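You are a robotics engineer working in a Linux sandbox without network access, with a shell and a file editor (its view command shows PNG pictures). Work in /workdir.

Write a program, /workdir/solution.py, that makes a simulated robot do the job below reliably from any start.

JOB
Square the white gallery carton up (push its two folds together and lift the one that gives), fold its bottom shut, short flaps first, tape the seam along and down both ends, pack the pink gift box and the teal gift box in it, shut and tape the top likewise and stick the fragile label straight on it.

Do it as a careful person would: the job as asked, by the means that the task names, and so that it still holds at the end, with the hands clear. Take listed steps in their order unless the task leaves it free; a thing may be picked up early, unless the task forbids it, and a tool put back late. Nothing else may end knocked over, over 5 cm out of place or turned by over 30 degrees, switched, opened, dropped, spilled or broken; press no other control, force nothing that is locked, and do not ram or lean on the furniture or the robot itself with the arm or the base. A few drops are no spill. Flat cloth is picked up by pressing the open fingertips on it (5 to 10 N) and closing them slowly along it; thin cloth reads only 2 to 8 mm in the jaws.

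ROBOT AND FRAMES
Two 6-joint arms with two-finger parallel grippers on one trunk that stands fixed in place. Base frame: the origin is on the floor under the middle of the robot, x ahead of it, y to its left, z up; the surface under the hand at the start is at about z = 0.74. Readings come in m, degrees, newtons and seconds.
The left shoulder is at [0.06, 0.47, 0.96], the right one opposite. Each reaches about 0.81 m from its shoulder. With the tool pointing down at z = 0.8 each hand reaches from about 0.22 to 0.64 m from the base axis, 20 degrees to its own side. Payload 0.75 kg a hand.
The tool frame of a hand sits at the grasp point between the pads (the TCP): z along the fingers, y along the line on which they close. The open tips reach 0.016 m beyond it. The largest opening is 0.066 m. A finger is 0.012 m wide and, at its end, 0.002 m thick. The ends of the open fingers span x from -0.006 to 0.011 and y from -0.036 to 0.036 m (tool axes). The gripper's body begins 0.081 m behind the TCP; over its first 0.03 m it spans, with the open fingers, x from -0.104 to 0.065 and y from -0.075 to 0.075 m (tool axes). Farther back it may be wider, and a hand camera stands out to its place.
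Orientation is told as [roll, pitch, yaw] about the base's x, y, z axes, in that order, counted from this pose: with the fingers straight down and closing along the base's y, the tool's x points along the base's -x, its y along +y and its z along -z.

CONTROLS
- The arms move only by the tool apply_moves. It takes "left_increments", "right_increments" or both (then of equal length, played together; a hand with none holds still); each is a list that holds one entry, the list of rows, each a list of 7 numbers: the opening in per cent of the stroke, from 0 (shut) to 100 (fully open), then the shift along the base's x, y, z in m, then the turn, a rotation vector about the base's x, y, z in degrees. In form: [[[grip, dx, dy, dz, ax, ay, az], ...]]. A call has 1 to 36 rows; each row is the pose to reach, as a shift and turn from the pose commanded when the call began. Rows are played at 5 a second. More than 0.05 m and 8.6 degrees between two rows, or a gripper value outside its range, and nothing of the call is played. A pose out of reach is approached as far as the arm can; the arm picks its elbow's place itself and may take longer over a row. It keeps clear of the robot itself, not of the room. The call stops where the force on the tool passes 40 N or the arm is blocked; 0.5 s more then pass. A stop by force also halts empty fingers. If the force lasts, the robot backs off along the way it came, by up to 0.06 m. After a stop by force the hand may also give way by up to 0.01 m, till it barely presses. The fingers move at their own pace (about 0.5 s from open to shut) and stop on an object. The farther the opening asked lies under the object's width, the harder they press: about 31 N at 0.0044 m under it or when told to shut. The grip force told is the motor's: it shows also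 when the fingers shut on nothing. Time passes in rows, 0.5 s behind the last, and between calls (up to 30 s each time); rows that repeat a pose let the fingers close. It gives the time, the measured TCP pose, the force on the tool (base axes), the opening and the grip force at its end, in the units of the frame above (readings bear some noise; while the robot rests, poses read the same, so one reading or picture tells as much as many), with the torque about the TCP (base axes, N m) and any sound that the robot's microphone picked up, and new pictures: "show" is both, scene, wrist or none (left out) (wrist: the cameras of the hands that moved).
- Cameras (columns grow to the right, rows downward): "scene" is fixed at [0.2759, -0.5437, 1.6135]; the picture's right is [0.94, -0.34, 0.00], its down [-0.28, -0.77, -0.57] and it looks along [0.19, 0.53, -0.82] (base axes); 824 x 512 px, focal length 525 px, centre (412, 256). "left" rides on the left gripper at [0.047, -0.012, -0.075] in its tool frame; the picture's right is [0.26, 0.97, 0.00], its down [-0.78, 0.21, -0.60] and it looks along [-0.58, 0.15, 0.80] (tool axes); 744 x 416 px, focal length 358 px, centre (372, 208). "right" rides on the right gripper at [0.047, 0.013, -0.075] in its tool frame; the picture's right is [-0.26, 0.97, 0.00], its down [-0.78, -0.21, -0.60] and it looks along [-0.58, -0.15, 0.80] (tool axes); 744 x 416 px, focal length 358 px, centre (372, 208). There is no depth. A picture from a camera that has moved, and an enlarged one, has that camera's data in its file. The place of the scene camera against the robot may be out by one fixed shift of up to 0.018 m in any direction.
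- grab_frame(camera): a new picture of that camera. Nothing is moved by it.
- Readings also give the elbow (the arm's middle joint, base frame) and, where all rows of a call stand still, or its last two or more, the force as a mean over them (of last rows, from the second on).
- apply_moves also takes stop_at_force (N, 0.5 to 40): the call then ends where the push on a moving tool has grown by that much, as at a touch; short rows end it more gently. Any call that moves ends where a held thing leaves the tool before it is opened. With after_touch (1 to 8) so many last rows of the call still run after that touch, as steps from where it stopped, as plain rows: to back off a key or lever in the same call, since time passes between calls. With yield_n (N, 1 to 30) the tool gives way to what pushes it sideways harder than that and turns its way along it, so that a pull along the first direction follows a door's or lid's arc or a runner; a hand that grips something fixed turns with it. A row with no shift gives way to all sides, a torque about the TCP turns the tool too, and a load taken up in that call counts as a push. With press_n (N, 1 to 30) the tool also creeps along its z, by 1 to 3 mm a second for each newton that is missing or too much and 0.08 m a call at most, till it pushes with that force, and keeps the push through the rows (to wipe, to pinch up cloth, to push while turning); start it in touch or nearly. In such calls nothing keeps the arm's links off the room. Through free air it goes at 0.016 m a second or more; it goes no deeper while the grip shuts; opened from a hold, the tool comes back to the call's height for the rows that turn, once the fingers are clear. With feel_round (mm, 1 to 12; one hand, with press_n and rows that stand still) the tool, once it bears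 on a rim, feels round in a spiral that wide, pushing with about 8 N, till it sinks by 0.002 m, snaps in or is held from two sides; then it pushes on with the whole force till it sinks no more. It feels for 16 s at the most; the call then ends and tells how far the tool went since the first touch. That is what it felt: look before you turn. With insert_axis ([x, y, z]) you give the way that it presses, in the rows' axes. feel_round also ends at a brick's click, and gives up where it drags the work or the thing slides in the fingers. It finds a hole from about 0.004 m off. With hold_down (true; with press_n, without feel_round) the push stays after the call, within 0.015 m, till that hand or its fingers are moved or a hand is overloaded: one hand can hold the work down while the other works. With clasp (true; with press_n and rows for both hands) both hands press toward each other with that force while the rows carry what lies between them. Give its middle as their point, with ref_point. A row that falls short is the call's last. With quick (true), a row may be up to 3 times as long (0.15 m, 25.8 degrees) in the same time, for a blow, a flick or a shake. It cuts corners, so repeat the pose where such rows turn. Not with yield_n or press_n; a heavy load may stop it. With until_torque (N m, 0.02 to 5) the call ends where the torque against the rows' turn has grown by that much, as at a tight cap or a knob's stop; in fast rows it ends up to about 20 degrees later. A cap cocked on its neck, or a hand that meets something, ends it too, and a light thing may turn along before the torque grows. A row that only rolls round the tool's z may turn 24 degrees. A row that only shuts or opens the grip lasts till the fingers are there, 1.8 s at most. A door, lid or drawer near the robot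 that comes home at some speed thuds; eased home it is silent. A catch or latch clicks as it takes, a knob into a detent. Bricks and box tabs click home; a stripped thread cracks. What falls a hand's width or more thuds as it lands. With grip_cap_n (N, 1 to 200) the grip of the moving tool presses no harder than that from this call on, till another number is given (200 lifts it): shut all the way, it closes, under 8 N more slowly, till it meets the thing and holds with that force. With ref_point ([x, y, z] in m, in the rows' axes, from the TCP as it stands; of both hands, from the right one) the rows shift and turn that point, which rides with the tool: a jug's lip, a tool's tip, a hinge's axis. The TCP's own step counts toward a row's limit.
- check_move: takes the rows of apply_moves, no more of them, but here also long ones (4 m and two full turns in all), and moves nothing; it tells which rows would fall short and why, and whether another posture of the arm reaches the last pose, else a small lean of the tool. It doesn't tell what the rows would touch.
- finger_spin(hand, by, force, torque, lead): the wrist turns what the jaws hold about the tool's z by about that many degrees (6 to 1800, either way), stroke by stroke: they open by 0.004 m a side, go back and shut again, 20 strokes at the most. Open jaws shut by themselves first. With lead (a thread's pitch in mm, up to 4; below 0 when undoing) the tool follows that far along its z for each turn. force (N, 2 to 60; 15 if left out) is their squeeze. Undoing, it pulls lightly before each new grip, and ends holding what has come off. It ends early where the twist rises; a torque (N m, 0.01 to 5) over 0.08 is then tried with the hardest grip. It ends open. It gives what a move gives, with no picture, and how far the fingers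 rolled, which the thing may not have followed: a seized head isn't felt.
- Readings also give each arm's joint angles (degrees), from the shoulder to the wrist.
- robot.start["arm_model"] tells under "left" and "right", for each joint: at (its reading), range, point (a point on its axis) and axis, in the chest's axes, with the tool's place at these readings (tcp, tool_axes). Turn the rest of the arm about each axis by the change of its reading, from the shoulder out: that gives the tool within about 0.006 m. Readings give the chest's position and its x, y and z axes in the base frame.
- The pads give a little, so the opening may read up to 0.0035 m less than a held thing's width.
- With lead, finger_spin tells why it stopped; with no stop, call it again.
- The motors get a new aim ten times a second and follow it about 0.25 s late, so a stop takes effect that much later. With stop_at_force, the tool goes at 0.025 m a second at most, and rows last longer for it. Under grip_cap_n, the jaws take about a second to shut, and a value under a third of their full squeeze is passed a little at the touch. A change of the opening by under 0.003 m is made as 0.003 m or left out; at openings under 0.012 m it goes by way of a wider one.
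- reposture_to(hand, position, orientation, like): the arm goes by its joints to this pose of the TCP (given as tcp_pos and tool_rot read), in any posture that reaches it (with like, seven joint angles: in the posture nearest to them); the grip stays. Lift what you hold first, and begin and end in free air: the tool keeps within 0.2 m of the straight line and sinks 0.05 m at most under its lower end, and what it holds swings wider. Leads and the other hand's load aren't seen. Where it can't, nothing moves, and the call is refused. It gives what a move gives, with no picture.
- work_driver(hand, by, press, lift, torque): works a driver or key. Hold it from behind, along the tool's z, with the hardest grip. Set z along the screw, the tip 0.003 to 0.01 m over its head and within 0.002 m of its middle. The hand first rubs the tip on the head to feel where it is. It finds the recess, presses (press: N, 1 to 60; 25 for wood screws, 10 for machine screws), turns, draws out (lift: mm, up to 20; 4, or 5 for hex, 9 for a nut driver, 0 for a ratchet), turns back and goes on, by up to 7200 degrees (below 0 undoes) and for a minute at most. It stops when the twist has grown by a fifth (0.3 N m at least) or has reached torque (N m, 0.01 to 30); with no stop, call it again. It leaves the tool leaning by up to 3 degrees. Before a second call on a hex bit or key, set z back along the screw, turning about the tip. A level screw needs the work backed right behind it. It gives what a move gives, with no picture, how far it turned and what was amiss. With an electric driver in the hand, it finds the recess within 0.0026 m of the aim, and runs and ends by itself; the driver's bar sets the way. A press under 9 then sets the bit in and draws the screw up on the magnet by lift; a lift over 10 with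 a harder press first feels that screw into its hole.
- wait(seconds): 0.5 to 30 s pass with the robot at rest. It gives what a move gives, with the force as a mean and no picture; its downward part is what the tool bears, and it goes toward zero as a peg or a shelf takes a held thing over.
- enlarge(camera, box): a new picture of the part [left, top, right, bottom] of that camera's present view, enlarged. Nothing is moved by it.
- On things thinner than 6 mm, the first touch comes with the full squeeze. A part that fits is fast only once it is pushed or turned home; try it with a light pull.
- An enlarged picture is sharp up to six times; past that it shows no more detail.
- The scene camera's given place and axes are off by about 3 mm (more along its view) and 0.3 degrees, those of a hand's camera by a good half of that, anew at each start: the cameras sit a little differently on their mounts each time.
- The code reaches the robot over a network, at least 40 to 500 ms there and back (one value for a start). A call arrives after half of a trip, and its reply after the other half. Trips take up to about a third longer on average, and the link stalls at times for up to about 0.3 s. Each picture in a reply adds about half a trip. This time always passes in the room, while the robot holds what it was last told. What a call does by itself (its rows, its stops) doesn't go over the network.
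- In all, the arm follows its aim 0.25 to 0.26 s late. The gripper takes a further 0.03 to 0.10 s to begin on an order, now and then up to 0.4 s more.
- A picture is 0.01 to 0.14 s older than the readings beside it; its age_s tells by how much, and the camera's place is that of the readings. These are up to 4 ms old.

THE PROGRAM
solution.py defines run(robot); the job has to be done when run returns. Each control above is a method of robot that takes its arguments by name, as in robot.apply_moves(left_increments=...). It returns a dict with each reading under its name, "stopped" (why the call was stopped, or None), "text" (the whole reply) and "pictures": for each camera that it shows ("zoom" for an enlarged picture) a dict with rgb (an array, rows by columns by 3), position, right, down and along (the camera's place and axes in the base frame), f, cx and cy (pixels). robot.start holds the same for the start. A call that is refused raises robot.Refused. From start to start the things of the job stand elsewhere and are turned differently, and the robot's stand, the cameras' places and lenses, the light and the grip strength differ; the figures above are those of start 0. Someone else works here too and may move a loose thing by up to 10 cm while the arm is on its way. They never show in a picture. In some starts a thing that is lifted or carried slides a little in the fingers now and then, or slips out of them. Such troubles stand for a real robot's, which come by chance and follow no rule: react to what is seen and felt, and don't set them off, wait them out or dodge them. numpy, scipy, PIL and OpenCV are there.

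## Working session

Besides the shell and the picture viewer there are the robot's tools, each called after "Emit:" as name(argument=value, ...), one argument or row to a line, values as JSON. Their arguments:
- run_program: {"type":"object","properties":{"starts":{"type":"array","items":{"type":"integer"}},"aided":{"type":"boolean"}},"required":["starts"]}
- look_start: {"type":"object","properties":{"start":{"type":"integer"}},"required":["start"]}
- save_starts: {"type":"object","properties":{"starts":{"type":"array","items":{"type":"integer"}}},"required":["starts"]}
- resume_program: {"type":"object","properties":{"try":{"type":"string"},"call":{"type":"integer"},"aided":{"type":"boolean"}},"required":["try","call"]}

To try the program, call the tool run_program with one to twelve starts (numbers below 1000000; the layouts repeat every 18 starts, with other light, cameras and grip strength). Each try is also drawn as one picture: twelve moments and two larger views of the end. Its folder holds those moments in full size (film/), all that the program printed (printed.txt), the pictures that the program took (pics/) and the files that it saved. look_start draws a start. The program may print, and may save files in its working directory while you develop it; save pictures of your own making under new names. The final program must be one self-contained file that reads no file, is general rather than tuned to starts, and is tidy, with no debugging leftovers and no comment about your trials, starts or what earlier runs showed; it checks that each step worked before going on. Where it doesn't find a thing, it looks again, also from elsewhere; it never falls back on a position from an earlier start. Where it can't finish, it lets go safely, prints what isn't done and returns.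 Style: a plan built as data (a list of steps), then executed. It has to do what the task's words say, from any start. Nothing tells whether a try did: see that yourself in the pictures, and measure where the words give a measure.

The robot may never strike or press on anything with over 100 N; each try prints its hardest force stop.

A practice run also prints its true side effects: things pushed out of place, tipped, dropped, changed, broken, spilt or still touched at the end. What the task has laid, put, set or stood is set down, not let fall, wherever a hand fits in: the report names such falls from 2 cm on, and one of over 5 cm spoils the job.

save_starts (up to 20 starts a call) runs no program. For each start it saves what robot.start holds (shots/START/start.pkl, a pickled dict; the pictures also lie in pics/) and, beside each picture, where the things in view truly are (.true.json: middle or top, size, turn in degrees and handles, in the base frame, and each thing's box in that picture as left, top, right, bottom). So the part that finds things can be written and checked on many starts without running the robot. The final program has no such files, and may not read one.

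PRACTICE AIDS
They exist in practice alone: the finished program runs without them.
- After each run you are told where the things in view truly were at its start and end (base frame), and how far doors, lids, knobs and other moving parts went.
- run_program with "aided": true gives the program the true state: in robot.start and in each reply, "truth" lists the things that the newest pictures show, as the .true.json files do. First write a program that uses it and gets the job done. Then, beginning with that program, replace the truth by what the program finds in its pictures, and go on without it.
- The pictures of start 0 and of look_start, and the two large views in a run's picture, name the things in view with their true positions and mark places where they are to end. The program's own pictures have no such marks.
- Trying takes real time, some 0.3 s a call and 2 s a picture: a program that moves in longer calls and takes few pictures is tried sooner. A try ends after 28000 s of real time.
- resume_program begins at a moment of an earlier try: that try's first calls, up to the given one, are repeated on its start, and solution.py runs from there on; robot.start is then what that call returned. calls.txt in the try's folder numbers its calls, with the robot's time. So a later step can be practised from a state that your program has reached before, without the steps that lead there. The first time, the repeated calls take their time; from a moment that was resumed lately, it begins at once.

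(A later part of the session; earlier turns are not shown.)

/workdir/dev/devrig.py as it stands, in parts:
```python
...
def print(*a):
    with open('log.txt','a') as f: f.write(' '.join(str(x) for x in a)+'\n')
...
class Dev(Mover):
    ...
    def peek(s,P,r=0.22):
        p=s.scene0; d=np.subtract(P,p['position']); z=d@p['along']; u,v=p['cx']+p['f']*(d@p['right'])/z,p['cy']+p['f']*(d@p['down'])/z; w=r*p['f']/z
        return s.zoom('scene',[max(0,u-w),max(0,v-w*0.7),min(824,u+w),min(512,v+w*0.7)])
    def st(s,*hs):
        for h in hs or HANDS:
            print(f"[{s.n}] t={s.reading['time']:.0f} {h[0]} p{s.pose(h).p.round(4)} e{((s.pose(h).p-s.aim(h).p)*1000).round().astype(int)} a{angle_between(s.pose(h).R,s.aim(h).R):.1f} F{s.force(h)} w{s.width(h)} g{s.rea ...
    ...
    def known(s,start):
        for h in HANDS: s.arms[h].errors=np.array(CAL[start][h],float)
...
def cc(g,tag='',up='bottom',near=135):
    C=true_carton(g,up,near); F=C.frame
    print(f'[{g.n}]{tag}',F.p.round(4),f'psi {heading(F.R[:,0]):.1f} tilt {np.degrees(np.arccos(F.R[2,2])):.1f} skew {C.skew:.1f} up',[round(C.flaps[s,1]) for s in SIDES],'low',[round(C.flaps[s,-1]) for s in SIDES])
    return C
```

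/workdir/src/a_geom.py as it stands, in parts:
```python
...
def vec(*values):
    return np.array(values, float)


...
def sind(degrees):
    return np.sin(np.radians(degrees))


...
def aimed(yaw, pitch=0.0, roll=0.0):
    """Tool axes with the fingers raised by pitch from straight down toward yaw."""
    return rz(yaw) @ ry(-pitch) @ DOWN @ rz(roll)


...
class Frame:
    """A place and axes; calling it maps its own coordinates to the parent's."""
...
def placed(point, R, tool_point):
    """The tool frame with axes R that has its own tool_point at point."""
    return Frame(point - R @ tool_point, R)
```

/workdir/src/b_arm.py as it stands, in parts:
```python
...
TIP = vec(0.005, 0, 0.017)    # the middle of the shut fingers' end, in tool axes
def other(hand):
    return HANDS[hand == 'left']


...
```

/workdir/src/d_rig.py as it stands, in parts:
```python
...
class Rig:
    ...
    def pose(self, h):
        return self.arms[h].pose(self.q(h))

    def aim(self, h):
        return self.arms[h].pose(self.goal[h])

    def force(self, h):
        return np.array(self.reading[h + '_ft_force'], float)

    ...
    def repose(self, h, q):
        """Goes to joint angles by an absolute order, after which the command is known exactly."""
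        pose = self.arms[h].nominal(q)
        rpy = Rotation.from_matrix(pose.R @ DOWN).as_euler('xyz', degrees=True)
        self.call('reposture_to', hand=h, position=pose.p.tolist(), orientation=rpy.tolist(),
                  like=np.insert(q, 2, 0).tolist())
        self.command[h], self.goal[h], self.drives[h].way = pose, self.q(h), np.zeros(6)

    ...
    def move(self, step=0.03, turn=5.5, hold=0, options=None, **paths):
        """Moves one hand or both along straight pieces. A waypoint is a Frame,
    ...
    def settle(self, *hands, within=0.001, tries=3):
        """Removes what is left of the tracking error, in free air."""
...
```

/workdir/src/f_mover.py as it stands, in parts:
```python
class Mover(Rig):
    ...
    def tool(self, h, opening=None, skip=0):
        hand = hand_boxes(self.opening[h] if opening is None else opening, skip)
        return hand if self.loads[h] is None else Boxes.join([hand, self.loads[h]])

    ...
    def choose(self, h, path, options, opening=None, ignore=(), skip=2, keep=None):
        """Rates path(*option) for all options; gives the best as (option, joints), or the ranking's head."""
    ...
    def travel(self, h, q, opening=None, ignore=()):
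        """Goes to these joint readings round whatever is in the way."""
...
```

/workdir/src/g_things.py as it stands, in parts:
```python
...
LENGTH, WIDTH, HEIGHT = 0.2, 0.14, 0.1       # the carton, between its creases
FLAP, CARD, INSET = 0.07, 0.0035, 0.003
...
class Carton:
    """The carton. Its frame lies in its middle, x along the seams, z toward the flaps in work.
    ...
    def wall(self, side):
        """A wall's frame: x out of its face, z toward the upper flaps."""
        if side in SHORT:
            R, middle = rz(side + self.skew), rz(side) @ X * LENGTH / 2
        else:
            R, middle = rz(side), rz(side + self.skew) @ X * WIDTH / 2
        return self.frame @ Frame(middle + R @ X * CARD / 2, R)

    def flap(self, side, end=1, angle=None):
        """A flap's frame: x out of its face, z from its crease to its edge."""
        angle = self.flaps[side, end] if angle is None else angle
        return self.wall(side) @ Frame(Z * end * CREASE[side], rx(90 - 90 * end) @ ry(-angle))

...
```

View /workdir/pics/m.png

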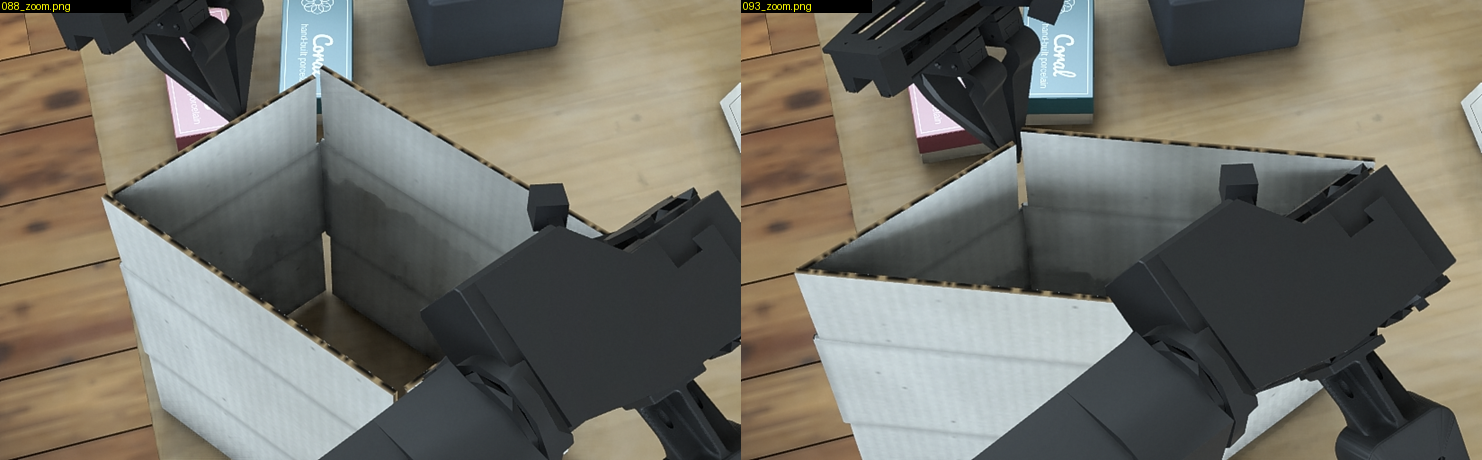

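```bash
cd /workdir
cat > dev/e21.py <<'E'
def experiment(g):
    C=cc(g); W=C.wall(90)
    def holding(lean,roll):
        R=W.R@aimed(-90,lean,roll); T=placed(W(0,0.0,0.051-0.008),R,TIP)
        return [T-R[:,2]*0.09,T]
    o,q=g.choose('right',holding,[(l,r) for l in (20,10) for r in (180,0)],0.03,ignore=('carton',)); print(o,q.round())
    g.travel('right',q[0],0.03); g.move(right=holding(*o)[1],step=0.015); g.settle('right'); g.move(right=0.0,hold=3); C=cc(g,'held'); g.st('right')
    def at(a,roll,out=0.0):
        r=np.interp(a,[0,90,135],[0.055,0.05,0.034]); W=C.wall(0); ref=Carton(C.frame,C.skew*max(0,1-a/45)); ref.frame=ref.frame+(C.wall(90).p-ref.wall(90).p)
        return placed(ref.flap(0,1,a)(CARD/2+out+0.003,0.04,r),C.frame.R@aimed(180,25,roll),TIP)
    def folding(roll): return [at(0,roll,0.02)+Z*0.04,at(0,roll,0.008)]+[at(a,roll) for a in range(0,136,15)]
    (roll,),q=g.choose('left',folding,[(180,),(155,),(-155,)],0.0,ignore=('carton',)); print(roll,q[[0,-1]].round()); g.travel('left',q[0],0.0)
    g.move(left=at(0,roll,0.008),step=0.015); g.settle('left')
    a0=0
    for top in (25,60,90,110,125,140):
        g.move(left=[at(a,roll) for a in np.r_[np.arange(a0,top,8),top]],step=0.006,hold=2); cc(g,f'held {top}'); g.st('left')
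        if top in(60,140): g.peek(C.frame.p+Z*0.1)
        a0=max(0,top-65); g.move(left=[at(a,roll) for a in np.arange(top,a0,-8)],step=0.008,hold=2); cc(g,'free')
E
V=v dev/mk dev/e21.py 038 50 | cut -c1-200 | head -8
```

```text
dry ok
[50] [ 0.4311 -0.0821  0.861 ] psi 120.7 tilt 0.0 skew -12.2 up [0, -1, 0, 0] low [0, -1, 0, 1]
(20, 180) [[38. 19. 78. 18. 82. 93.]
 [42. 23. 87. 19. 67. 92.]]
[53]held [ 0.4311 -0.0821  0.861 ] psi 120.7 tilt 0.0 skew -12.2 up [0, -1, 0, 0] low [0, -1, 0, 1]
[53] t=142 r p[ 0.3677 -0.1148  0.9177] e[-1 -1 -1] a0.5 F[ -8.5 -14.9  -7.4] w0.0 g0.1
-155 [[ 57.  15.  82.   4.  59. 152.]
 [ 57.  29.  82.   4.  44. 153.]]
```

Emit:
resume_program(
  try="038_start6",
  call=50,
  aided=true,
)

```text
start 6: the program ran to its end; ended at 210 s after 25 calls; force stops 0; side effects: pk carton back is still touched; pk carton back bottom is still touched; pk carton right bottom is still touched; picture: runs/040_start6/film.png
truly, at the start (base frame, m): white gallery carton middle [0.47, -0.02, 0.742], turned -90.0 degrees; pink gift box middle [0.379, 0.22, 0.757], turned -93.0 degrees; white gallery carton inside top [0.425, -0.02, 0.813], turned -90.0 degrees; teal gift box middle [0.473, 0.229, 0.757], turned -105.0 degrees; fragile label middle [0.585, 0.26, 0.815], turned -93.0 degrees; white gallery carton front bottom flap middle [0.384, -0.02, 0.742], turned to 0.0 degrees (shut 90.0, open 0.0); white gallery carton left bottom flap middle [0.388, 0.01, 0.748], turned to 0.0 degrees (shut 90.0, open 0.0); white gallery carton back bottom flap middle [0.384, -0.16, 0.751], turned to 0.0 degrees (shut 90.0, open 0.0); label feeder middle [0.611, 0.259, 0.777], turned -93.0 degrees; white gallery carton right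 bottom flap middle [0.388, -0.19, 0.744], turned to -0.0 degrees (shut 90.0, open 0.0); white gallery carton left wall middle [0.47, 0.01, 0.748], turned to 2.0 degrees (shut 90.0, open 0.0); white gallery carton back wall middle [0.47, -0.16, 0.751], turned to 178.0 degrees (shut 90.0, open 0.0); white gallery carton right wall middle [0.47, -0.19, 0.744], turned to 2.0 degrees (shut 90.0, open 0.0); white gallery carton left top flap middle [0.552, 0.01, 0.748], turned to 0.0 degrees (shut 90.0, open 0.0); white gallery carton front top flap middle [0.556, -0.02, 0.742], turned to 0.0 degrees (shut 90.0, open 0.0); white gallery carton back top flap middle [0.556, -0.16, 0.751], turned to 0.0 degrees (shut 90.0, open 0.0)
truly, at the end (base frame, m): white gallery carton middle [0.495, -0.153, 0.862], turned 123.0 degrees; pink gift box middle [0.379, 0.22, 0.757], turned -93.0 degrees; teal gift box middle [0.473, 0.229, 0.757], turned -105.0 degrees; fragile label middle [0.585, 0.26, 0.815], turned -93.0 degrees; white gallery carton right bottom flap middle [0.372, -0.049, 0.944], turned to 7.9 degrees (shut 90.0, open 0.0); white gallery carton back bottom flap middle [0.357, -0.108, 0.948], turned to -6.2 degrees (shut 90.0, open 0.0); white gallery carton back wall middle [0.361, -0.105, 0.861], turned to 144.0 degrees (shut 90.0, open 0.0); white gallery carton right wall middle [0.374, -0.044, 0.862], turned to 36.0 degrees (shut 90.0, open 0.0); white gallery carton front bottom flap middle [0.495, -0.153, 0.948], turned to 0.0 degrees (shut 90.0, open 0.0); white gallery carton back top flap middle [0.36, -0.106, 0.775], turned to -2.5 degrees (shut 90.0, open 0.0); white gallery carton left bottom flap middle [0.482, -0.215, 0.944], turned to 0.0 degrees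 (shut 90.0, open 0.0); white gallery carton right top flap middle [0.374, -0.043, 0.779], turned to -0.0 degrees (shut 90.0, open 0.0); white gallery carton left wall middle [0.482, -0.214, 0.862], turned to 36.0 degrees (shut 90.0, open 0.0); white gallery carton front top flap middle [0.496, -0.152, 0.776], turned to -1.2 degrees (shut 90.0, open 0.0); white gallery carton left top flap middle [0.482, -0.214, 0.779], turned to 0.0 degrees (shut 90.0, open 0.0); label feeder middle [0.611, 0.259, 0.777], turned -93.0 degrees
truly, parts that move: white gallery carton front bottom flap turns from 90 (shut) to 0 (open) degrees: 0 at the start, 0 to 0 on the way, 0 at the end; white gallery carton left bottom flap turns from 90 (shut) to 0 (open) degrees: 0 at the start, 0 to 0 on the way, 0 at the end; white gallery carton back bottom flap turns from 90 (shut) to 0 (open) degrees: 0 at the start, -6.4 to 0.4 on the way, -6.2 at the end; white gallery carton right bottom flap turns from 90 (shut) to 0 (open) degrees: -0 at the start, -0 to 9 on the way, 7.9 at the end; white gallery carton left wall turns from 90 (shut) to 0 (open) degrees: 2 at the start, 2 to 78.2 on the way, 36 at the end; white gallery carton back wall turns from 90 (shut) to 0 (open) degrees: 178 at the start, 101.8 to 178 on the way, 144 at the end; white gallery carton right wall turns from 90 (shut) to 0 (open) degrees: 2 at the start, 2 to 78.2 on the way, 36 at the end; white gallery carton left top flap turns from 90 (shut) to 0 (open) degrees: 0 at the start, 0 to 0 on the way, 0 at the end
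```

```bash
cd /workdir; dev/see 2 2 0.9 | grep -v '^ \[ ' | cut -c1-200
```

```text
[50] [ 0.4311 -0.0821  0.861 ] psi 120.7 tilt 0.0 skew -12.2 up [0, -1, 0, 0] low [0, -1, 0, 1]
(20, 180) [[38. 19. 78. 18. 82. 93.]
 [42. 23. 87. 19. 67. 92.]]
[56]held [ 0.4311 -0.0821  0.861 ] psi 120.7 tilt 0.0 skew -12.2 up [0, 0, 0, 0] low [0, -1, 0, 1]
[56] t=156 r p[ 0.3708 -0.1151  0.9193] e[ 2 -1  1] a0.4 F[ 8.1  1.6 15.3] w0.0029 g19.8
-155 [[ 57.  15.  82.   4.  59. 152.]
[62]held 25 [ 0.4346 -0.1009  0.861 ] psi 121.5 tilt 0.0 skew -29.0 up [6, 0, 0, 0] low [0, -2, 0, 0]
[62] t=167 l p[ 0.3455 -0.0045  0.9697] e[ 2  5 -2] a1.0 F[-7.1 18.5 -1.2] w0.0 g15.6
[63]free [ 0.4333 -0.0934  0.861 ] psi 121.5 tilt 0.0 skew -22.8 up [1, 0, 0, 0] low [0, -2, 0, 0]
[64]held 60 [ 0.4314 -0.1232  0.861 ] psi 122.7 tilt 0.0 skew -49.1 up [7, -3, 0, 0] low [0, -3, 0, -1]
[64] t=173 l p[ 0.3629 -0.0221  0.9522] e[7 5 1] a0.7 F[-5.5 13.   0.5] w0.0 g16.0
[66]free [ 0.4338 -0.0976  0.861 ] psi 122.7 tilt 0.0 skew -28.1 up [1, -3, 0, 0] low [0, -3, 0, -1]
[67]held 90 [ 0.4283 -0.1311  0.862 ] psi 122.7 tilt 0.0 skew -56.2 up [9, -6, 0, 0] low [0, -2, 0, -1]
[67] t=182 l p[ 0.3665 -0.0298  0.9354] e[6 4 9] a0.8 F[-0.2  4.6  9. ] w0.0 g15.8
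[68]free [ 0.4329 -0.11    0.862 ] psi 122.7 tilt 0.0 skew -38.4 up [3, -6, 0, 0] low [0, -3, 0, -1]
[69]held 110 [ 0.4282 -0.1288  0.862 ] psi 122.7 tilt 0.0 skew -53.8 up [9, -6, 0, 0] low [0, -2, 0, -1]
[69] t=191 l p[ 0.3632 -0.0239  0.9191] e[7 3 8] a1.0 F[ 10.4 -11.7   2.4] w0.0 g15.7
[70]free [ 0.4314 -0.1198  0.862 ] psi 122.7 tilt 0.0 skew -46.1 up [3, -6, 0, 0] low [0, -3, 0, -1]
[71]held 125 [ 0.4302 -0.1228  0.862 ] psi 122.7 tilt 0.0 skew -48.6 up [7, -6, 0, 0] low [0, -2, 0, -1]
[71] t=199 l p[ 0.3568 -0.016   0.9071] e[5 3 3] a0.6 F[ 11.  -11.8  -0.9] w0.0 g15.0
[72]free [ 0.4291 -0.126   0.862 ] psi 123.2 tilt 0.0 skew -51.5 up [4, -6, 0, 0] low [0, -3, 0, -1]
[73]held 140 [ 0.4314 -0.1158  0.862 ] psi 123.2 tilt 0.0 skew -42.4 up [3, -6, 0, 0] low [0, -2, 0, -1]
[73] t=206 l p[ 0.352  -0.0097  0.8998] e[4 3 1] a0.3 F[  8.5 -10.2  -2.3] w0.0 g15.8
[75]free [ 0.4281 -0.1291  0.862 ] psi 123.2 tilt 0.0 skew -54.0 up [8, -6, 0, 0] low [0, -2, 0, -1]
end call 75
```

View /workdir/pics/m.png

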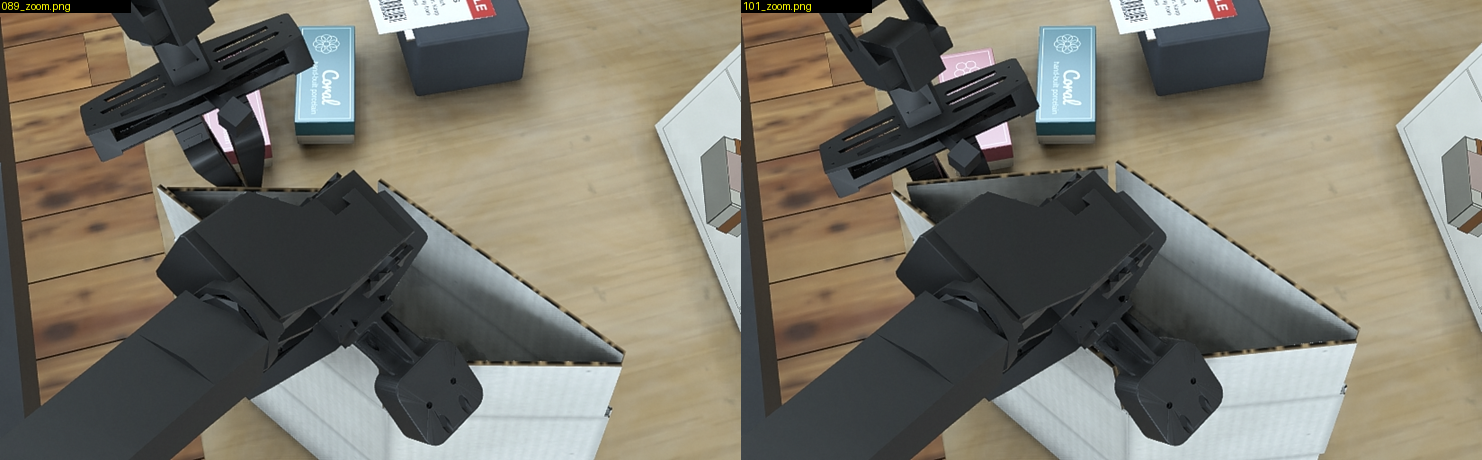

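```bash
cd /workdir
cat > dev/e22.py <<'E'
def experiment(g):
    g.known(6)
    c=np.array(g.truth['carton']['centre']); c[2]=0.74; ctr=lambda:np.array(g.truth['carton back wall']['centre'])
    b0=ctr(); g.repose('right',g.arms['right'].joints([Frame(b0+Z*0.15,aimed(40,0))])[0]); s=1
    for name,R,op,tp in (('shut vertical',aimed(40,0),0,TIP),('shut lean10',aimed(40,10),0,vec(0.01,0,0.017)),('shut lean30',aimed(40,30),0,vec(0.01,0,0.017)),('shut lean60',aimed(40,60),0,vec(0.01,0,0.017)),
                         ('shut lean30 roll180',aimed(40,30,179),0,vec(0.0005,0,0.017)),('shut lean30 roll90',aimed(40,30,90),0,TIP),('shut lean60 roll90',aimed(40,60,90),0,TIP),('open vertical',aimed(40,0),0.06,TIP)):
        for where,off in (('wall',vec(0,0.0,0.0015)),('flap',vec(-0.08,0.0,0.0015))):
            p=ctr()+off; b=ctr()
            try:
                g.move(right=(placed(p+Z*0.03,R,tp),op)); g.move(right=placed(p-Z*0.004,R,tp),step=0.006)
                g.move(right=placed(p-Z*0.004+Y*0.015*s,R,tp),step=0.003); F=g.force('right'); e=(g.pose('right').p-g.aim('right').p)*1000; print(name,where,'moved',((ctr()-b)*1000).round(),'e',e.round(),F)
                g.move(right=placed(p+Z*0.03+Y*0.015*s,R,tp)); s=-s
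            except Trouble as e: print(name,e)
E
dev/mk dev/e22.py | cut -c1-200 | head -8
```

```text
dry ok
```

Emit:
run_program(
  starts=[6],
  aided=true,
)

```text
start 6: the program ran to its end; ended at 80 s after 45 calls; force stops 0; side effects: none; picture: runs/041_start6/film.png
truly, at the start (base frame, m): white gallery carton middle [0.47, -0.02, 0.742], turned -90.0 degrees; pink gift box middle [0.379, 0.22, 0.757], turned -93.0 degrees; white gallery carton inside top [0.425, -0.02, 0.813], turned -90.0 degrees; teal gift box middle [0.473, 0.229, 0.757], turned -105.0 degrees; fragile label middle [0.585, 0.26, 0.815], turned -93.0 degrees; white gallery carton front bottom flap middle [0.384, -0.02, 0.742], turned to 0.0 degrees (shut 90.0, open 0.0); white gallery carton left bottom flap middle [0.388, 0.01, 0.748], turned to 0.0 degrees (shut 90.0, open 0.0); white gallery carton back bottom flap middle [0.384, -0.16, 0.751], turned to 0.0 degrees (shut 90.0, open 0.0); label feeder middle [0.611, 0.259, 0.777], turned -93.0 degrees; white gallery carton right bottom flap middle [0.388, -0.19, 0.744], turned to -0.0 degrees (shut 90.0, open 0.0); white gallery carton left wall middle [0.47, 0.01, 0.748], turned to 2.0 degrees (shut 90.0, open 0.0); white gallery carton back wall middle [0.47, -0.16, 0.751], turned to 178.0 degrees (shut 90.0, open 0.0); white gallery carton right wall middle [0.47, -0.19, 0.744], turned to 2.0 degrees (shut 90.0, open 0.0); white gallery carton left top flap middle [0.552, 0.01, 0.748], turned to 0.0 degrees (shut 90.0, open 0.0); white gallery carton front top flap middle [0.556, -0.02, 0.742], turned to 0.0 degrees (shut 90.0, open 0.0); white gallery carton back top flap middle [0.556, -0.16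, 0.751], turned to 0.0 degrees (shut 90.0, open 0.0)
truly, at the end (base frame, m): white gallery carton middle [0.459, -0.016, 0.742], turned -84.0 degrees; pink gift box middle [0.379, 0.22, 0.757], turned -93.0 degrees; teal gift box middle [0.473, 0.229, 0.757], turned -105.0 degrees; fragile label middle [0.585, 0.26, 0.815], turned -93.0 degrees; white gallery carton back bottom flap middle [0.388, -0.165, 0.75], turned to 0.5 degrees (shut 90.0, open 0.0); white gallery carton right bottom flap middle [0.395, -0.194, 0.744], turned to -0.1 degrees (shut 90.0, open 0.0); white gallery carton back wall middle [0.474, -0.156, 0.751], turned to 178.0 degrees (shut 90.0, open 0.0); white gallery carton right wall middle [0.477, -0.186, 0.744], turned to 2.0 degrees (shut 90.0, open 0.0); white gallery carton front bottom flap middle [0.373, -0.026, 0.742], turned to 0.0 degrees (shut 90.0, open 0.0); white gallery carton left bottom flap middle [0.374, 0.005, 0.748], turned to 0.0 degrees (shut 90.0, open 0.0); white gallery carton back top flap middle [0.56, -0.146, 0.751], turned to 0.0 degrees (shut 90.0, open 0.0); white gallery carton left wall middle [0.456, 0.014, 0.748], turned to 2.0 degrees (shut 90.0, open 0.0); white gallery carton front top flap middle [0.545, -0.007, 0.742], turned to 0.0 degrees (shut 90.0, open 0.0); white gallery carton left top flap middle [0.538, 0.022, 0.748], turned to 0.0 degrees (shut 90.0, open 0.0); label feeder middle [0.611, 0.259, 0.777], turned -93.0 degrees; carton leaflet middle [0.84, -0.116, 0.873], turned -96.0 degrees
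truly, parts that move: white gallery carton front bottom flap turns from 90 (shut) to 0 (open) degrees: 0 at the start, 0 to 0 on the way, 0 at the end; white gallery carton left bottom flap turns from 90 (shut) to 0 (open) degrees: 0 at the start, 0 to 0 on the way, 0 at the end; white gallery carton back bottom flap turns from 90 (shut) to 0 (open) degrees: 0 at the start, 0 to 0.5 on the way, 0.5 at the end; white gallery carton right bottom flap turns from 90 (shut) to 0 (open) degrees: -0 at the start, -0.1 to -0 on the way, -0.1 at the end; white gallery carton left wall turns from 90 (shut) to 0 (open) degrees: 2 at the start, 2 to 2 on the way, 2 at the end; white gallery carton back wall turns from 90 (shut) to 0 (open) degrees: 178 at the start, 178 to 178 on the way, 178 at the end; white gallery carton right wall turns from 90 (shut) to 0 (open) degrees: 2 at the start, 2 to 2 on the way, 2 at the end; white gallery carton left top flap turns from 90 (shut) to 0 (open) degrees: 0 at the start, 0 to 0 on the way, 0 at the end
```

```bash
cd /workdir; cat $(dev/last)/log.txt | cut -c1-160
```

```text
shut vertical wall moved [0. 1. 0.] e [2. 1. 3.] [-11.7  -9.9   2.5]
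shut vertical flap moved [ 3. -3. -2.] e [1. 0. 1.] [ 8.1  8.6 -4.3]
shut lean10 wall moved [1. 2. 0.] e [1. 1. 3.] [-5.8 -5.5  2.8]
shut lean10 flap moved [ 1. -2. -1.] e [0. 1. 1.] [ 8.   8.4 -5.7]
shut lean30 wall moved [-1.  5.  0.] e [1. 2. 2.] [-7.3 -7.3  3. ]
shut lean30 flap moved [ 0. -2. -1.] e [1. 0. 1.] [ 6.1  7.8 -7.4]
shut lean60 the right hand cannot reach [ 0.418 -0.17   0.801] (joints [  41.   25.  123. -183.    8.  180.])
shut lean60 the right hand cannot reach [ 0.39  -0.169  0.801] (joints [  44.   23.  131. -175.   19.  175.])
shut lean30 roll180 wall moved [-1. 10. -1.] e [1. 1. 4.] [-7.5 -6.6  3.4]
shut lean30 roll180 the right hand cannot reach [ 0.44  -0.151  0.797] (joints [ 41.  29. 110.  -2.  12. 178.])
shut lean30 roll90 wall moved [-1. -6. -2.] e [0. 1. 2.] [ 9.4  7.5 -6. ]
shut lean30 roll90 flap moved [-1.  5.  0.] e [2. 2. 3.] [-5.3 -6.3  6.4]
shut lean60 roll90 the right hand cannot reach [ 0.401 -0.152  0.796] (joints [ 45.  25. 120. -95.   2. 185.])
shut lean60 roll90 the right hand cannot reach [ 0.388 -0.152  0.796] (joints [  46.   24.  122. -113.    4.  204.])
open vertical wall moved [ 3. -7. -2.] e [-0.  1.  2.] [12.1 10.9 -2.8]
open vertical flap moved [1. 2. 0.] e [2. 1. 3.] [-8.4 -8.7  2.5]
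end call 45
```

```bash
cd /workdir
cat > dev/e23.py <<'E'
def experiment(g):
    C=cc(g); who={'right':180,'left':0}
    T=g.aim('right')-Z*0.12
    g.move(right=T,step=0.015); g.move(right=0.0,hold=3); C=cc(g,'held')
    for i in range(3):
        if abs(C.skew)<1.5: break
        T=T+C.frame.R@X*WIDTH*sind(C.skew)*1.1; g.move(right=T,step=0.006,hold=2); C=cc(g,'dragged')
    g.move(right=0.03,hold=2); g.move(right=T+Z*0.12); C=cc(g,'released')
    A=[0,15,30,45,60,75,90,110,135,150]
    def at(h,a,yaw=0):
        f=lambda *v:np.interp(a,A,v); b=f(30,30,25,15,5,0,0,0,0,0)/1000
        tp=vec(f(10,10,10,10,10,10,10,8,1,1)/1000+0.24*b,0,0.017-b)
        return placed(C.flap(who[h],1,a)(CARD/2,0,f(70,70,70,70,70,62,52,42,33,30)/1000),C.wall(who[h]).R@aimed(180+yaw,f(90,90,85,78,68,60,52,38,25,20)),tp)
    for h in ('right','left'):
        def folding(): return [at(h,0)+Z*0.03]+[at(h,a) for a in range(0,91,15)]
        _,q=g.choose(h,folding,[()],0.04,ignore=('carton',other(h))); print(q[[0,-1]].round().tolist()); g.travel(h,q[0],0.04)
    g.move(**{h:at(h,0)+Z*0.006 for h in who},step=0.01); g.settle('left','right'); cc(g); g.st(); g.peek(C.frame.p+Z*0.1)
    a0=0
    for top in (15,30,60,90):
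        g.move(**{h:[at(h,a) for a in np.r_[np.arange(a0,top,5),top]] for h in who},step=0.004,hold=2); cc(g,f'held {top}'); g.st(); a0=top
    g.peek(C.frame.p+Z*0.1)
    g.move(**{h:[at(h,a) for a in np.arange(90,14,-5)] for h in who},step=0.006,hold=2); cc(g,'free')
E
V=v dev/mk dev/e23.py 038 50 | cut -c1-200 | head -12
```

```text
dry ok
[50] [ 0.4311 -0.0821  0.861 ] psi 120.7 tilt 0.0 skew -12.2 up [0, -1, 0, 0] low [0, -1, 0, 1]
[52]held [ 0.4311 -0.0821  0.861 ] psi 120.7 tilt 0.0 skew -12.2 up [0, -1, 0, 0] low [0, -1, 0, 1]
[53]dragged [ 0.4311 -0.0821  0.861 ] psi 120.7 tilt 0.0 skew -12.2 up [0, -1, 0, 0] low [0, -1, 0, 1]
[54]dragged [ 0.4311 -0.0821  0.861 ] psi 120.7 tilt 0.0 skew -12.2 up [0, -1, 0, 0] low [0, -1, 0, 1]
[55]dragged [ 0.4311 -0.0821  0.861 ] psi 120.7 tilt 0.0 skew -12.2 up [0, -1, 0, 0] low [0, -1, 0, 1]
[57]released [ 0.4311 -0.0821  0.861 ] psi 120.7 tilt 0.0 skew -12.2 up [0, -1, 0, 0] low [0, -1, 0, 1]
[[15.0, 38.0, 79.0, 86.0, 94.0, -117.0], [24.0, 35.0, 78.0, 53.0, 73.0, -107.0]]
[[46.0, 20.0, 111.0, 148.0, 47.0, -154.0], [50.0, 28.0, 91.0, 60.0, 20.0, -69.0]]
[63] [ 0.4311 -0.0821  0.861 ] psi 120.7 tilt 0.0 skew -12.2 up [0, -1, 0, 0] low [0, -1, 0, 1]
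[63] t=142 l p[ 0.385  -0.0052  1.0036] e[2 0 2] a0.4 F[ 1.1 -1.4 -0.1] w0.039999999999999994 g0.0
[63] t=142 r p[ 0.4795 -0.1597  1.0017] e[ 0 -1  1] a0.1 F[ -8.5 -14.9  -7.4] w0.039999999999999994 g0.1
```

Emit:
resume_program(
  try="038_start6",
  call=50,
  aided=true,
)

```text
start 6: the program ran to its end; ended at 188 s after 20 calls; force stops 0; side effects: none; picture: runs/042_start6/film.png
truly, at the start (base frame, m): white gallery carton middle [0.47, -0.02, 0.742], turned -90.0 degrees; pink gift box middle [0.379, 0.22, 0.757], turned -93.0 degrees; white gallery carton inside top [0.425, -0.02, 0.813], turned -90.0 degrees; teal gift box middle [0.473, 0.229, 0.757], turned -105.0 degrees; fragile label middle [0.585, 0.26, 0.815], turned -93.0 degrees; white gallery carton front bottom flap middle [0.384, -0.02, 0.742], turned to 0.0 degrees (shut 90.0, open 0.0); white gallery carton left bottom flap middle [0.388, 0.01, 0.748], turned to 0.0 degrees (shut 90.0, open 0.0); white gallery carton back bottom flap middle [0.384, -0.16, 0.751], turned to 0.0 degrees (shut 90.0, open 0.0); label feeder middle [0.611, 0.259, 0.777], turned -93.0 degrees; white gallery carton right bottom flap middle [0.388, -0.19, 0.744], turned to -0.0 degrees (shut 90.0, open 0.0); white gallery carton left wall middle [0.47, 0.01, 0.748], turned to 2.0 degrees (shut 90.0, open 0.0); white gallery carton back wall middle [0.47, -0.16, 0.751], turned to 178.0 degrees (shut 90.0, open 0.0); white gallery carton right wall middle [0.47, -0.19, 0.744], turned to 2.0 degrees (shut 90.0, open 0.0); white gallery carton left top flap middle [0.552, 0.01, 0.748], turned to 0.0 degrees (shut 90.0, open 0.0); white gallery carton front top flap middle [0.556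, -0.02, 0.742], turned to 0.0 degrees (shut 90.0, open 0.0); white gallery carton back top flap middle [0.556, -0.16, 0.751], turned to 0.0 degrees (shut 90.0, open 0.0)
truly, at the end (base frame, m): white gallery carton middle [0.528, -0.102, 0.861], turned 122.0 degrees; pink gift box middle [0.379, 0.22, 0.757], turned -93.0 degrees; white gallery carton inside top [0.467, -0.139, 0.906], turned 122.0 degrees; teal gift box middle [0.473, 0.229, 0.757], turned -105.0 degrees; fragile label middle [0.585, 0.26, 0.815], turned -93.0 degrees; white gallery carton left bottom flap middle [0.512, -0.21, 0.942], turned to 17.7 degrees (shut 90.0, open 0.0); white gallery carton right bottom flap middle [0.412, -0.05, 0.944], turned to 7.8 degrees (shut 90.0, open 0.0); white gallery carton front bottom flap middle [0.529, -0.101, 0.948], turned to -1.5 degrees (shut 90.0, open 0.0); white gallery carton back bottom flap middle [0.397, -0.163, 0.948], turned to -1.3 degrees (shut 90.0, open 0.0); white gallery carton right wall middle [0.41, -0.046, 0.861], turned to 83.4 degrees (shut 90.0, open 0.0); white gallery carton left wall middle [0.516, -0.219, 0.861], turned to 83.4 degrees (shut 90.0, open 0.0); white gallery carton back wall middle [0.398, -0.163, 0.861], turned to 96.6 degrees (shut 90.0, open 0.0); white gallery carton left top flap middle [0.516, -0.219, 0.779], turned to 0.0 degrees (shut 90.0, open 0.0); white gallery carton right top flap middle [0.41, -0.045, 0.779], turned to -0.0 degrees (shut 90.0, open 0.0); white gallery carton front top flap middle [0.528, -0.102, 0.775], turned to 0.8 degrees (shut 90.0, open 0.0); white gallery carton back top flap middle [0.398, -0.163, 0.775], turned to -0.6 degrees (shut 90.0, open 0.0)
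truly, parts that move: white gallery carton front bottom flap turns from 90 (shut) to 0 (open) degrees: 0 at the start, -1.5 to 0 on the way, -1.5 at the end; white gallery carton left bottom flap turns from 90 (shut) to 0 (open) degrees: 0 at the start, 0 to 35.6 on the way, 17.7 at the end; white gallery carton back bottom flap turns from 90 (shut) to 0 (open) degrees: 0 at the start, -3.2 to 0 on the way, -1.3 at the end; white gallery carton right bottom flap turns from 90 (shut) to 0 (open) degrees: -0 at the start, -0 to 22.5 on the way, 7.8 at the end; white gallery carton left wall turns from 90 (shut) to 0 (open) degrees: 2 at the start, 2 to 84.4 on the way, 83.4 at the end; white gallery carton back wall turns from 90 (shut) to 0 (open) degrees: 178 at the start, 95.6 to 178 on the way, 96.6 at the end; white gallery carton right wall turns from 90 (shut) to 0 (open) degrees: 2 at the start, 2 to 84.4 on the way, 83.4 at the end; white gallery carton left top flap turns from 90 (shut) to 0 (open) degrees: 0 at the start, 0 to 0 on the way, 0 at the end
```

```bash
cd /workdir; dev/see 2 2 0.9 | grep -v '^ \[ ' | cut -c1-200
```

```text
[50] [ 0.4311 -0.0821  0.861 ] psi 120.7 tilt 0.0 skew -12.2 up [0, -1, 0, 0] low [0, -1, 0, 1]
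[52]held [ 0.4341 -0.08    0.861 ] psi 120.7 tilt 0.0 skew -12.3 up [0, -3, 0, 0] low [0, -4, 0, 2]
[53]dragged [ 0.4473 -0.1018  0.862 ] psi 120.7 tilt 0.0 skew -7.2 up [0, -1, 0, 0] low [0, -1, 0, 1]
[54]dragged [ 0.456  -0.1164  0.8616] psi 120.7 tilt 0.3 skew -5.7 up [0, -1, 0, 0] low [0, -1, 0, 1]
[55]dragged [ 0.4641 -0.1296  0.862 ] psi 120.7 tilt 0.0 skew -5.6 up [0, -1, 0, 0] low [0, -1, 0, 1]
[57]released [ 0.4641 -0.1296  0.861 ] psi 120.7 tilt 0.0 skew -5.6 up [0, -1, 0, 0] low [0, -1, 0, 1]
[[10.0, 47.0, 63.0, 82.0, 106.0, -110.0], [18.0, 41.0, 68.0, 49.0, 85.0, -110.0]]
[[50.0, 27.0, 98.0, 159.0, 39.0, -161.0], [52.0, 38.0, 74.0, 33.0, 21.0, -37.0]]
[63] [ 0.4641 -0.1296  0.861 ] psi 120.7 tilt 0.0 skew -5.6 up [0, -1, 0, 0] low [0, -1, 0, 1]
[63] t=170 l p[ 0.4156 -0.0526  0.9987] e[-1  0 -3] a0.4 F[  6.8 -10.1  -4.6] w0.04 g0.0
[63] t=170 r p[ 0.5114 -0.2075  1.0012] e[ 0 -1  0] a0.2 F[-1.7  0.1 -3.8] w0.0397 g0.0
[65]held 15 [ 0.464  -0.1293  0.861 ] psi 120.7 tilt 0.0 skew -5.8 up [5, -1, 7, 0] low [0, -1, 0, 1]
[65] t=173 l p[ 0.426  -0.0684  0.9955] e[1 0 2] a0.4 F[-7.5 11.2  4.5] w0.04 g0.1
[65] t=173 r p[ 0.5048 -0.1926  0.9946] e[ 1 -2  1] a0.4 F[16.6  0.9 -2.6] w0.0397 g0.0
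[66]held 30 [ 0.463  -0.1303  0.861 ] psi 120.7 tilt 0.0 skew -5.8 up [14, -1, 15, 0] low [0, -1, 0, 1]
[66] t=176 l p[ 0.431  -0.0805  0.9918] e[1 0 7] a1.0 F[-8.3 10.2  5.6] w0.04 g0.2
[66] t=176 r p[ 0.4993 -0.1819  0.9913] e[ 2 -4  7] a0.5 F[16.9  0.3  1.4] w0.0396 g0.0
[67]held 60 [ 0.463  -0.1303  0.861 ] psi 120.7 tilt 0.0 skew -5.8 up [22, -1, 28, 0] low [0, 0, 0, 0]
[67] t=179 l p[ 0.4365 -0.0924  0.981 ] e[ 2 -3 22] a2.5 F[-1.   2.3  9.8] w0.04 g0.2
[67] t=179 r p[ 0.4916 -0.1656  0.9789] e[-2  4 19] a1.4 F[8.7 2.5 9.6] w0.0399 g0.1
[68]held 90 [ 0.463  -0.1303  0.861 ] psi 120.7 tilt 0.0 skew -5.8 up [17, -1, 36, -1] low [0, 0, 0, 1]
[68] t=183 l p[ 0.4354 -0.0878  0.9761] e[ 4 -5 48] a5.1 F[-7.2  7.1 17.7] w0.0401 g0.5
[68] t=183 r p[ 0.4883 -0.1579  0.9683] e[-9 19 40] a3.1 F[-7.7  5.7 20.2] w0.0398 g0.2
[70]free [ 0.463  -0.1323  0.861 ] psi 121.5 tilt 0.0 skew -6.6 up [8, -1, 18, -2] low [0, -1, 0, 1]
end call 70
```

View /workdir/pics/m.png

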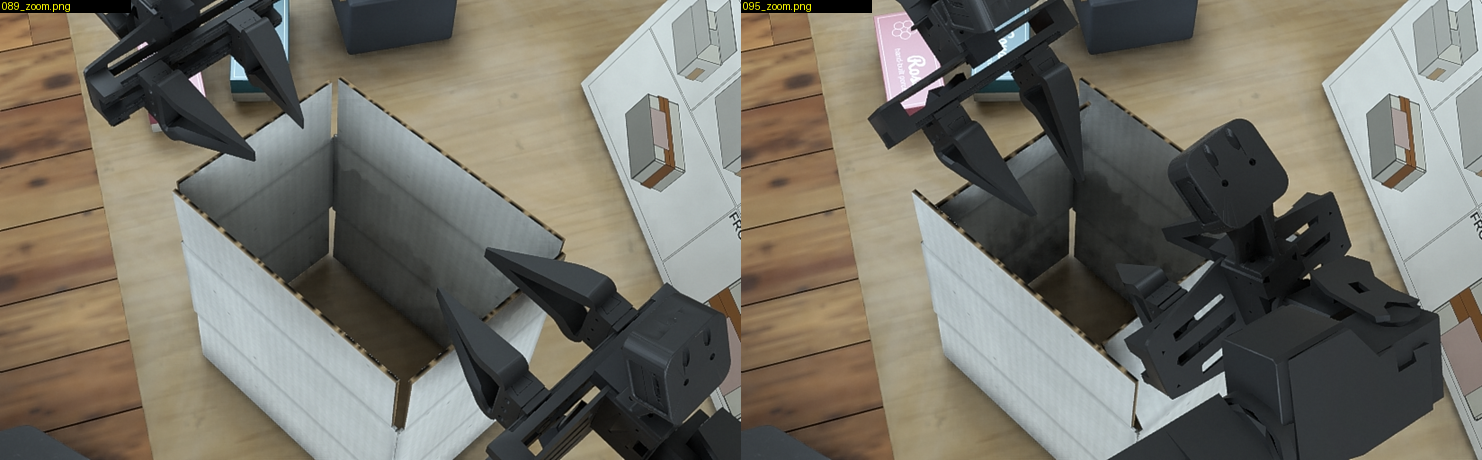

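```bash
cd /workdir
cat > dev/e24.py <<'E'
def experiment(g):
    C=cc(g); who={'right':180,'left':0}
    A=[0,15,30,45,60,75,90,110,135,150]
    def at(h,a,yaw=0):
        f=lambda *v:np.interp(a,A,v); b=f(30,30,28,22,14,6,0,0,0,0)/1000
        tp=vec(f(10,10,10,10,10,10,10,8,1,1)/1000+0.24*b,0,0.017-b)
        return placed(C.flap(who[h],1,a)(CARD/2,0,f(70,70,70,70,70,68,56,48,36,30)/1000),C.wall(who[h]).R@aimed(180+yaw,f(90,90,90,88,82,70,55,42,25,20)),tp)-Z*f(0,5,7,7,6,5,4,3,2,2)/1000
    a0=0
    for top in (15,30,45,60,75,90,100,110,120):
        g.move(**{h:[at(h,a) for a in np.r_[np.arange(a0,top,5),top]] for h in who},step=0.004,hold=2); cc(g,f'held {top}'); a0=top
        if top in(45,90,120): g.st()
        if top in(90,120): g.peek(C.frame.p+Z*0.1)
        if top>=90:
            a0=top-35; g.move(**{h:[at(h,a) for a in np.arange(top,a0-1,-5)] for h in who},step=0.006,hold=2); cc(g,'free')
E
dev/mk dev/e24.py 042 63 | cut -c1-200 | head -12
```

```text
dry ok
```

Emit:
resume_program(
  try="042_start6",
  call=63,
  aided=true,
)

```text
start 6: the program ran to its end; ended at 212 s after 15 calls; force stops 0; side effects: pk carton left is still touched; pk carton right bottom is still touched; pk carton back bottom is still touched; pk carton front bottom is still touched; picture: runs/043_start6/film.png
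truly, at the start (base frame, m): white gallery carton middle [0.47, -0.02, 0.742], turned -90.0 degrees; pink gift box middle [0.379, 0.22, 0.757], turned -93.0 degrees; white gallery carton inside top [0.425, -0.02, 0.813], turned -90.0 degrees; teal gift box middle [0.473, 0.229, 0.757], turned -105.0 degrees; fragile label middle [0.585, 0.26, 0.815], turned -93.0 degrees; white gallery carton front bottom flap middle [0.384, -0.02, 0.742], turned to 0.0 degrees (shut 90.0, open 0.0); white gallery carton left bottom flap middle [0.388, 0.01, 0.748], turned to 0.0 degrees (shut 90.0, open 0.0); white gallery carton back bottom flap middle [0.384, -0.16, 0.751], turned to 0.0 degrees (shut 90.0, open 0.0); label feeder middle [0.611, 0.259, 0.777], turned -93.0 degrees; white gallery carton right bottom flap middle [0.388, -0.19, 0.744], turned to -0.0 degrees (shut 90.0, open 0.0); white gallery carton left wall middle [0.47, 0.01, 0.748], turned to 2.0 degrees (shut 90.0, open 0.0); white gallery carton back wall middle [0.47, -0.16, 0.751], turned to 178.0 degrees (shut 90.0, open 0.0); white gallery carton right wall middle [0.47, -0.19, 0.744], turned to 2.0 degrees (shut 90.0, open 0.0); white gallery carton left top flap middle [0.552, 0.01, 0.748], turned to 0.0 degrees (shut 90.0, open 0.0); white gallery carton front top flap middle [0.556, -0.02, 0.742], turned to 0.0 degrees (shut 90.0, open 0.0); white gallery carton back top flap middle [0.556, -0.16, 0.751], turned to 0.0 degrees (shut 90.0, open 0.0)
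truly, at the end (base frame, m): white gallery carton middle [0.501, -0.058, 0.862], turned 117.0 degrees; pink gift box middle [0.379, 0.22, 0.757], turned -93.0 degrees; white gallery carton inside top [0.436, -0.089, 0.907], turned 117.0 degrees; teal gift box middle [0.473, 0.229, 0.757], turned -105.0 degrees; fragile label middle [0.585, 0.26, 0.815], turned -93.0 degrees; white gallery carton left bottom flap middle [0.469, -0.147, 0.931], turned to 53.2 degrees (shut 90.0, open 0.0); white gallery carton left wall middle [0.479, -0.175, 0.864], turned to 84.3 degrees (shut 90.0, open 0.0); white gallery carton front bottom flap middle [0.502, -0.056, 0.949], turned to -3.4 degrees (shut 90.0, open 0.0); white gallery carton back bottom flap middle [0.365, -0.109, 0.949], turned to -1.6 degrees (shut 90.0, open 0.0); white gallery carton right bottom flap middle [0.395, -0.011, 0.937], turned to 35.3 degrees (shut 90.0, open 0.0); white gallery carton back wall middle [0.367, -0.109, 0.862], turned to 95.7 degrees (shut 90.0, open 0.0); white gallery carton left top flap middle [0.479, -0.175, 0.781], turned to 0.0 degrees (shut 90.0, open 0.0); white gallery carton right wall middle [0.388, 0.008, 0.861], turned to 84.3 degrees (shut 90.0, open 0.0); white gallery carton front top flap middle [0.501, -0.059, 0.776], turned to 0.7 degrees (shut 90.0, open 0.0); white gallery carton back top flap middle [0.367, -0.11, 0.776], turned to 0.7 degrees (shut 90.0, open 0.0); white gallery carton right top flap middle [0.389, 0.007, 0.779], turned to -0.0 degrees (shut 90.0, open 0.0)
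truly, parts that move: white gallery carton front bottom flap turns from 90 (shut) to 0 (open) degrees: 0 at the start, -4 to 0 on the way, -3.4 at the end; white gallery carton left bottom flap turns from 90 (shut) to 0 (open) degrees: 0 at the start, 0 to 100.1 on the way, 53.2 at the end; white gallery carton back bottom flap turns from 90 (shut) to 0 (open) degrees: 0 at the start, -3.2 to 0 on the way, -1.6 at the end; white gallery carton right bottom flap turns from 90 (shut) to 0 (open) degrees: -0 at the start, -0 to 67.8 on the way, 35.3 at the end; white gallery carton left wall turns from 90 (shut) to 0 (open) degrees: 2 at the start, 2 to 87.2 on the way, 84.3 at the end; white gallery carton back wall turns from 90 (shut) to 0 (open) degrees: 178 at the start, 92.8 to 178 on the way, 95.7 at the end; white gallery carton right wall turns from 90 (shut) to 0 (open) degrees: 2 at the start, 2 to 87.2 on the way, 84.3 at the end; white gallery carton left top flap turns from 90 (shut) to 0 (open) degrees: 0 at the start, 0 to 0 on the way, 0 at the end
```

```bash
cd /workdir; dev/see 2 2 0.9 | grep -v '^ \[ ' | cut -c1-200
```

```text
[63] [ 0.4641 -0.1296  0.861 ] psi 120.7 tilt 0.0 skew -5.6 up [0, -1, 0, 0] low [0, -1, 0, 1]
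[64]held 15 [ 0.464  -0.1304  0.861 ] psi 120.7 tilt 0.0 skew -5.7 up [11, -1, 8, 0] low [0, -1, 0, 1]
[65]held 30 [ 0.464  -0.1304  0.861 ] psi 120.7 tilt 0.0 skew -5.7 up [23, -1, 22, 0] low [0, -1, 0, 1]
[66]held 45 [ 0.464  -0.1304  0.861 ] psi 120.7 tilt 0.0 skew -5.7 up [32, -1, 36, -1] low [0, -1, 0, 1]
[66] t=178 l p[ 0.4366 -0.0905  0.9835] e[ 1  0 17] a1.8 F[-5.4  8.   8.1] w0.04 g0.1
[66] t=178 r p[ 0.491  -0.1636  0.9815] e[-2  5 15] a1.5 F[ 3.1  4.5 13.6] w0.0398 g0.6
[67]held 60 [ 0.463  -0.1304  0.861 ] psi 120.7 tilt 0.0 skew -5.7 up [39, -1, 46, -2] low [0, 0, 0, 0]
[68]held 75 [ 0.463  -0.1314  0.861 ] psi 120.7 tilt 0.0 skew -5.7 up [39, -1, 56, -4] low [0, 0, 0, 0]
[69]held 90 [ 0.4633 -0.131   0.861 ] psi 120.7 tilt 0.0 skew -5.2 up [31, -1, 60, -4] low [0, 0, 0, 1]
[69] t=185 l p[ 0.438  -0.0921  0.9744] e[ 5 -7 51] a5.3 F[-4.   3.7 18.1] w0.0401 g0.3
[69] t=185 r p[ 0.485  -0.1516  0.9539] e[-11  22  30] a4.6 F[-4.7  8.  10.2] w0.0401 g1.0
[71]free [ 0.4622 -0.1308  0.861 ] psi 119.9 tilt 0.0 skew -4.6 up [38, -1, 56, -2] low [0, 0, 0, 0]
[72]held 100 [ 0.462  -0.1304  0.863 ] psi 120.2 tilt 1.2 skew -3.4 up [36, -1, 74, -2] low [0, 0, 0, 0]
[73]free [ 0.4608 -0.1311  0.862 ] psi 119.9 tilt 0.6 skew -3.4 up [52, -1, 67, -2] low [0, 1, 0, 0]
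[74]held 110 [ 0.4468 -0.1089  0.861 ] psi 117.3 tilt 0.0 skew -2.8 up [68, -3, 100, 0] low [0, 0, 0, 1]
[75]free [ 0.4486 -0.1095  0.861 ] psi 117.3 tilt 0.0 skew -3.1 up [42, -2, 73, -2] low [0, 0, 0, 2]
[76]held 120 [ 0.4339 -0.0858  0.8629] psi 116.1 tilt 1.1 skew -3.3 up [57, -3, 53, -1] low [0, 1, 0, 0]
[76] t=209 l p[ 0.4297 -0.0777  0.9348] e[ 4 -6 33] a4.1 F[-2.2  2.3 13.6] w0.04 g0.0
[76] t=209 r p[ 0.5052 -0.1873  0.9184] e[ 3  0 16] a1.8 F[-2.2 -0.7  1.6] w0.0397 g0.1
[78]free [ 0.4341 -0.084   0.8616] psi 116.8 tilt 0.6 skew -5.7 up [35, -2, 53, -3] low [0, 1, 0, 1]
end call 78
```

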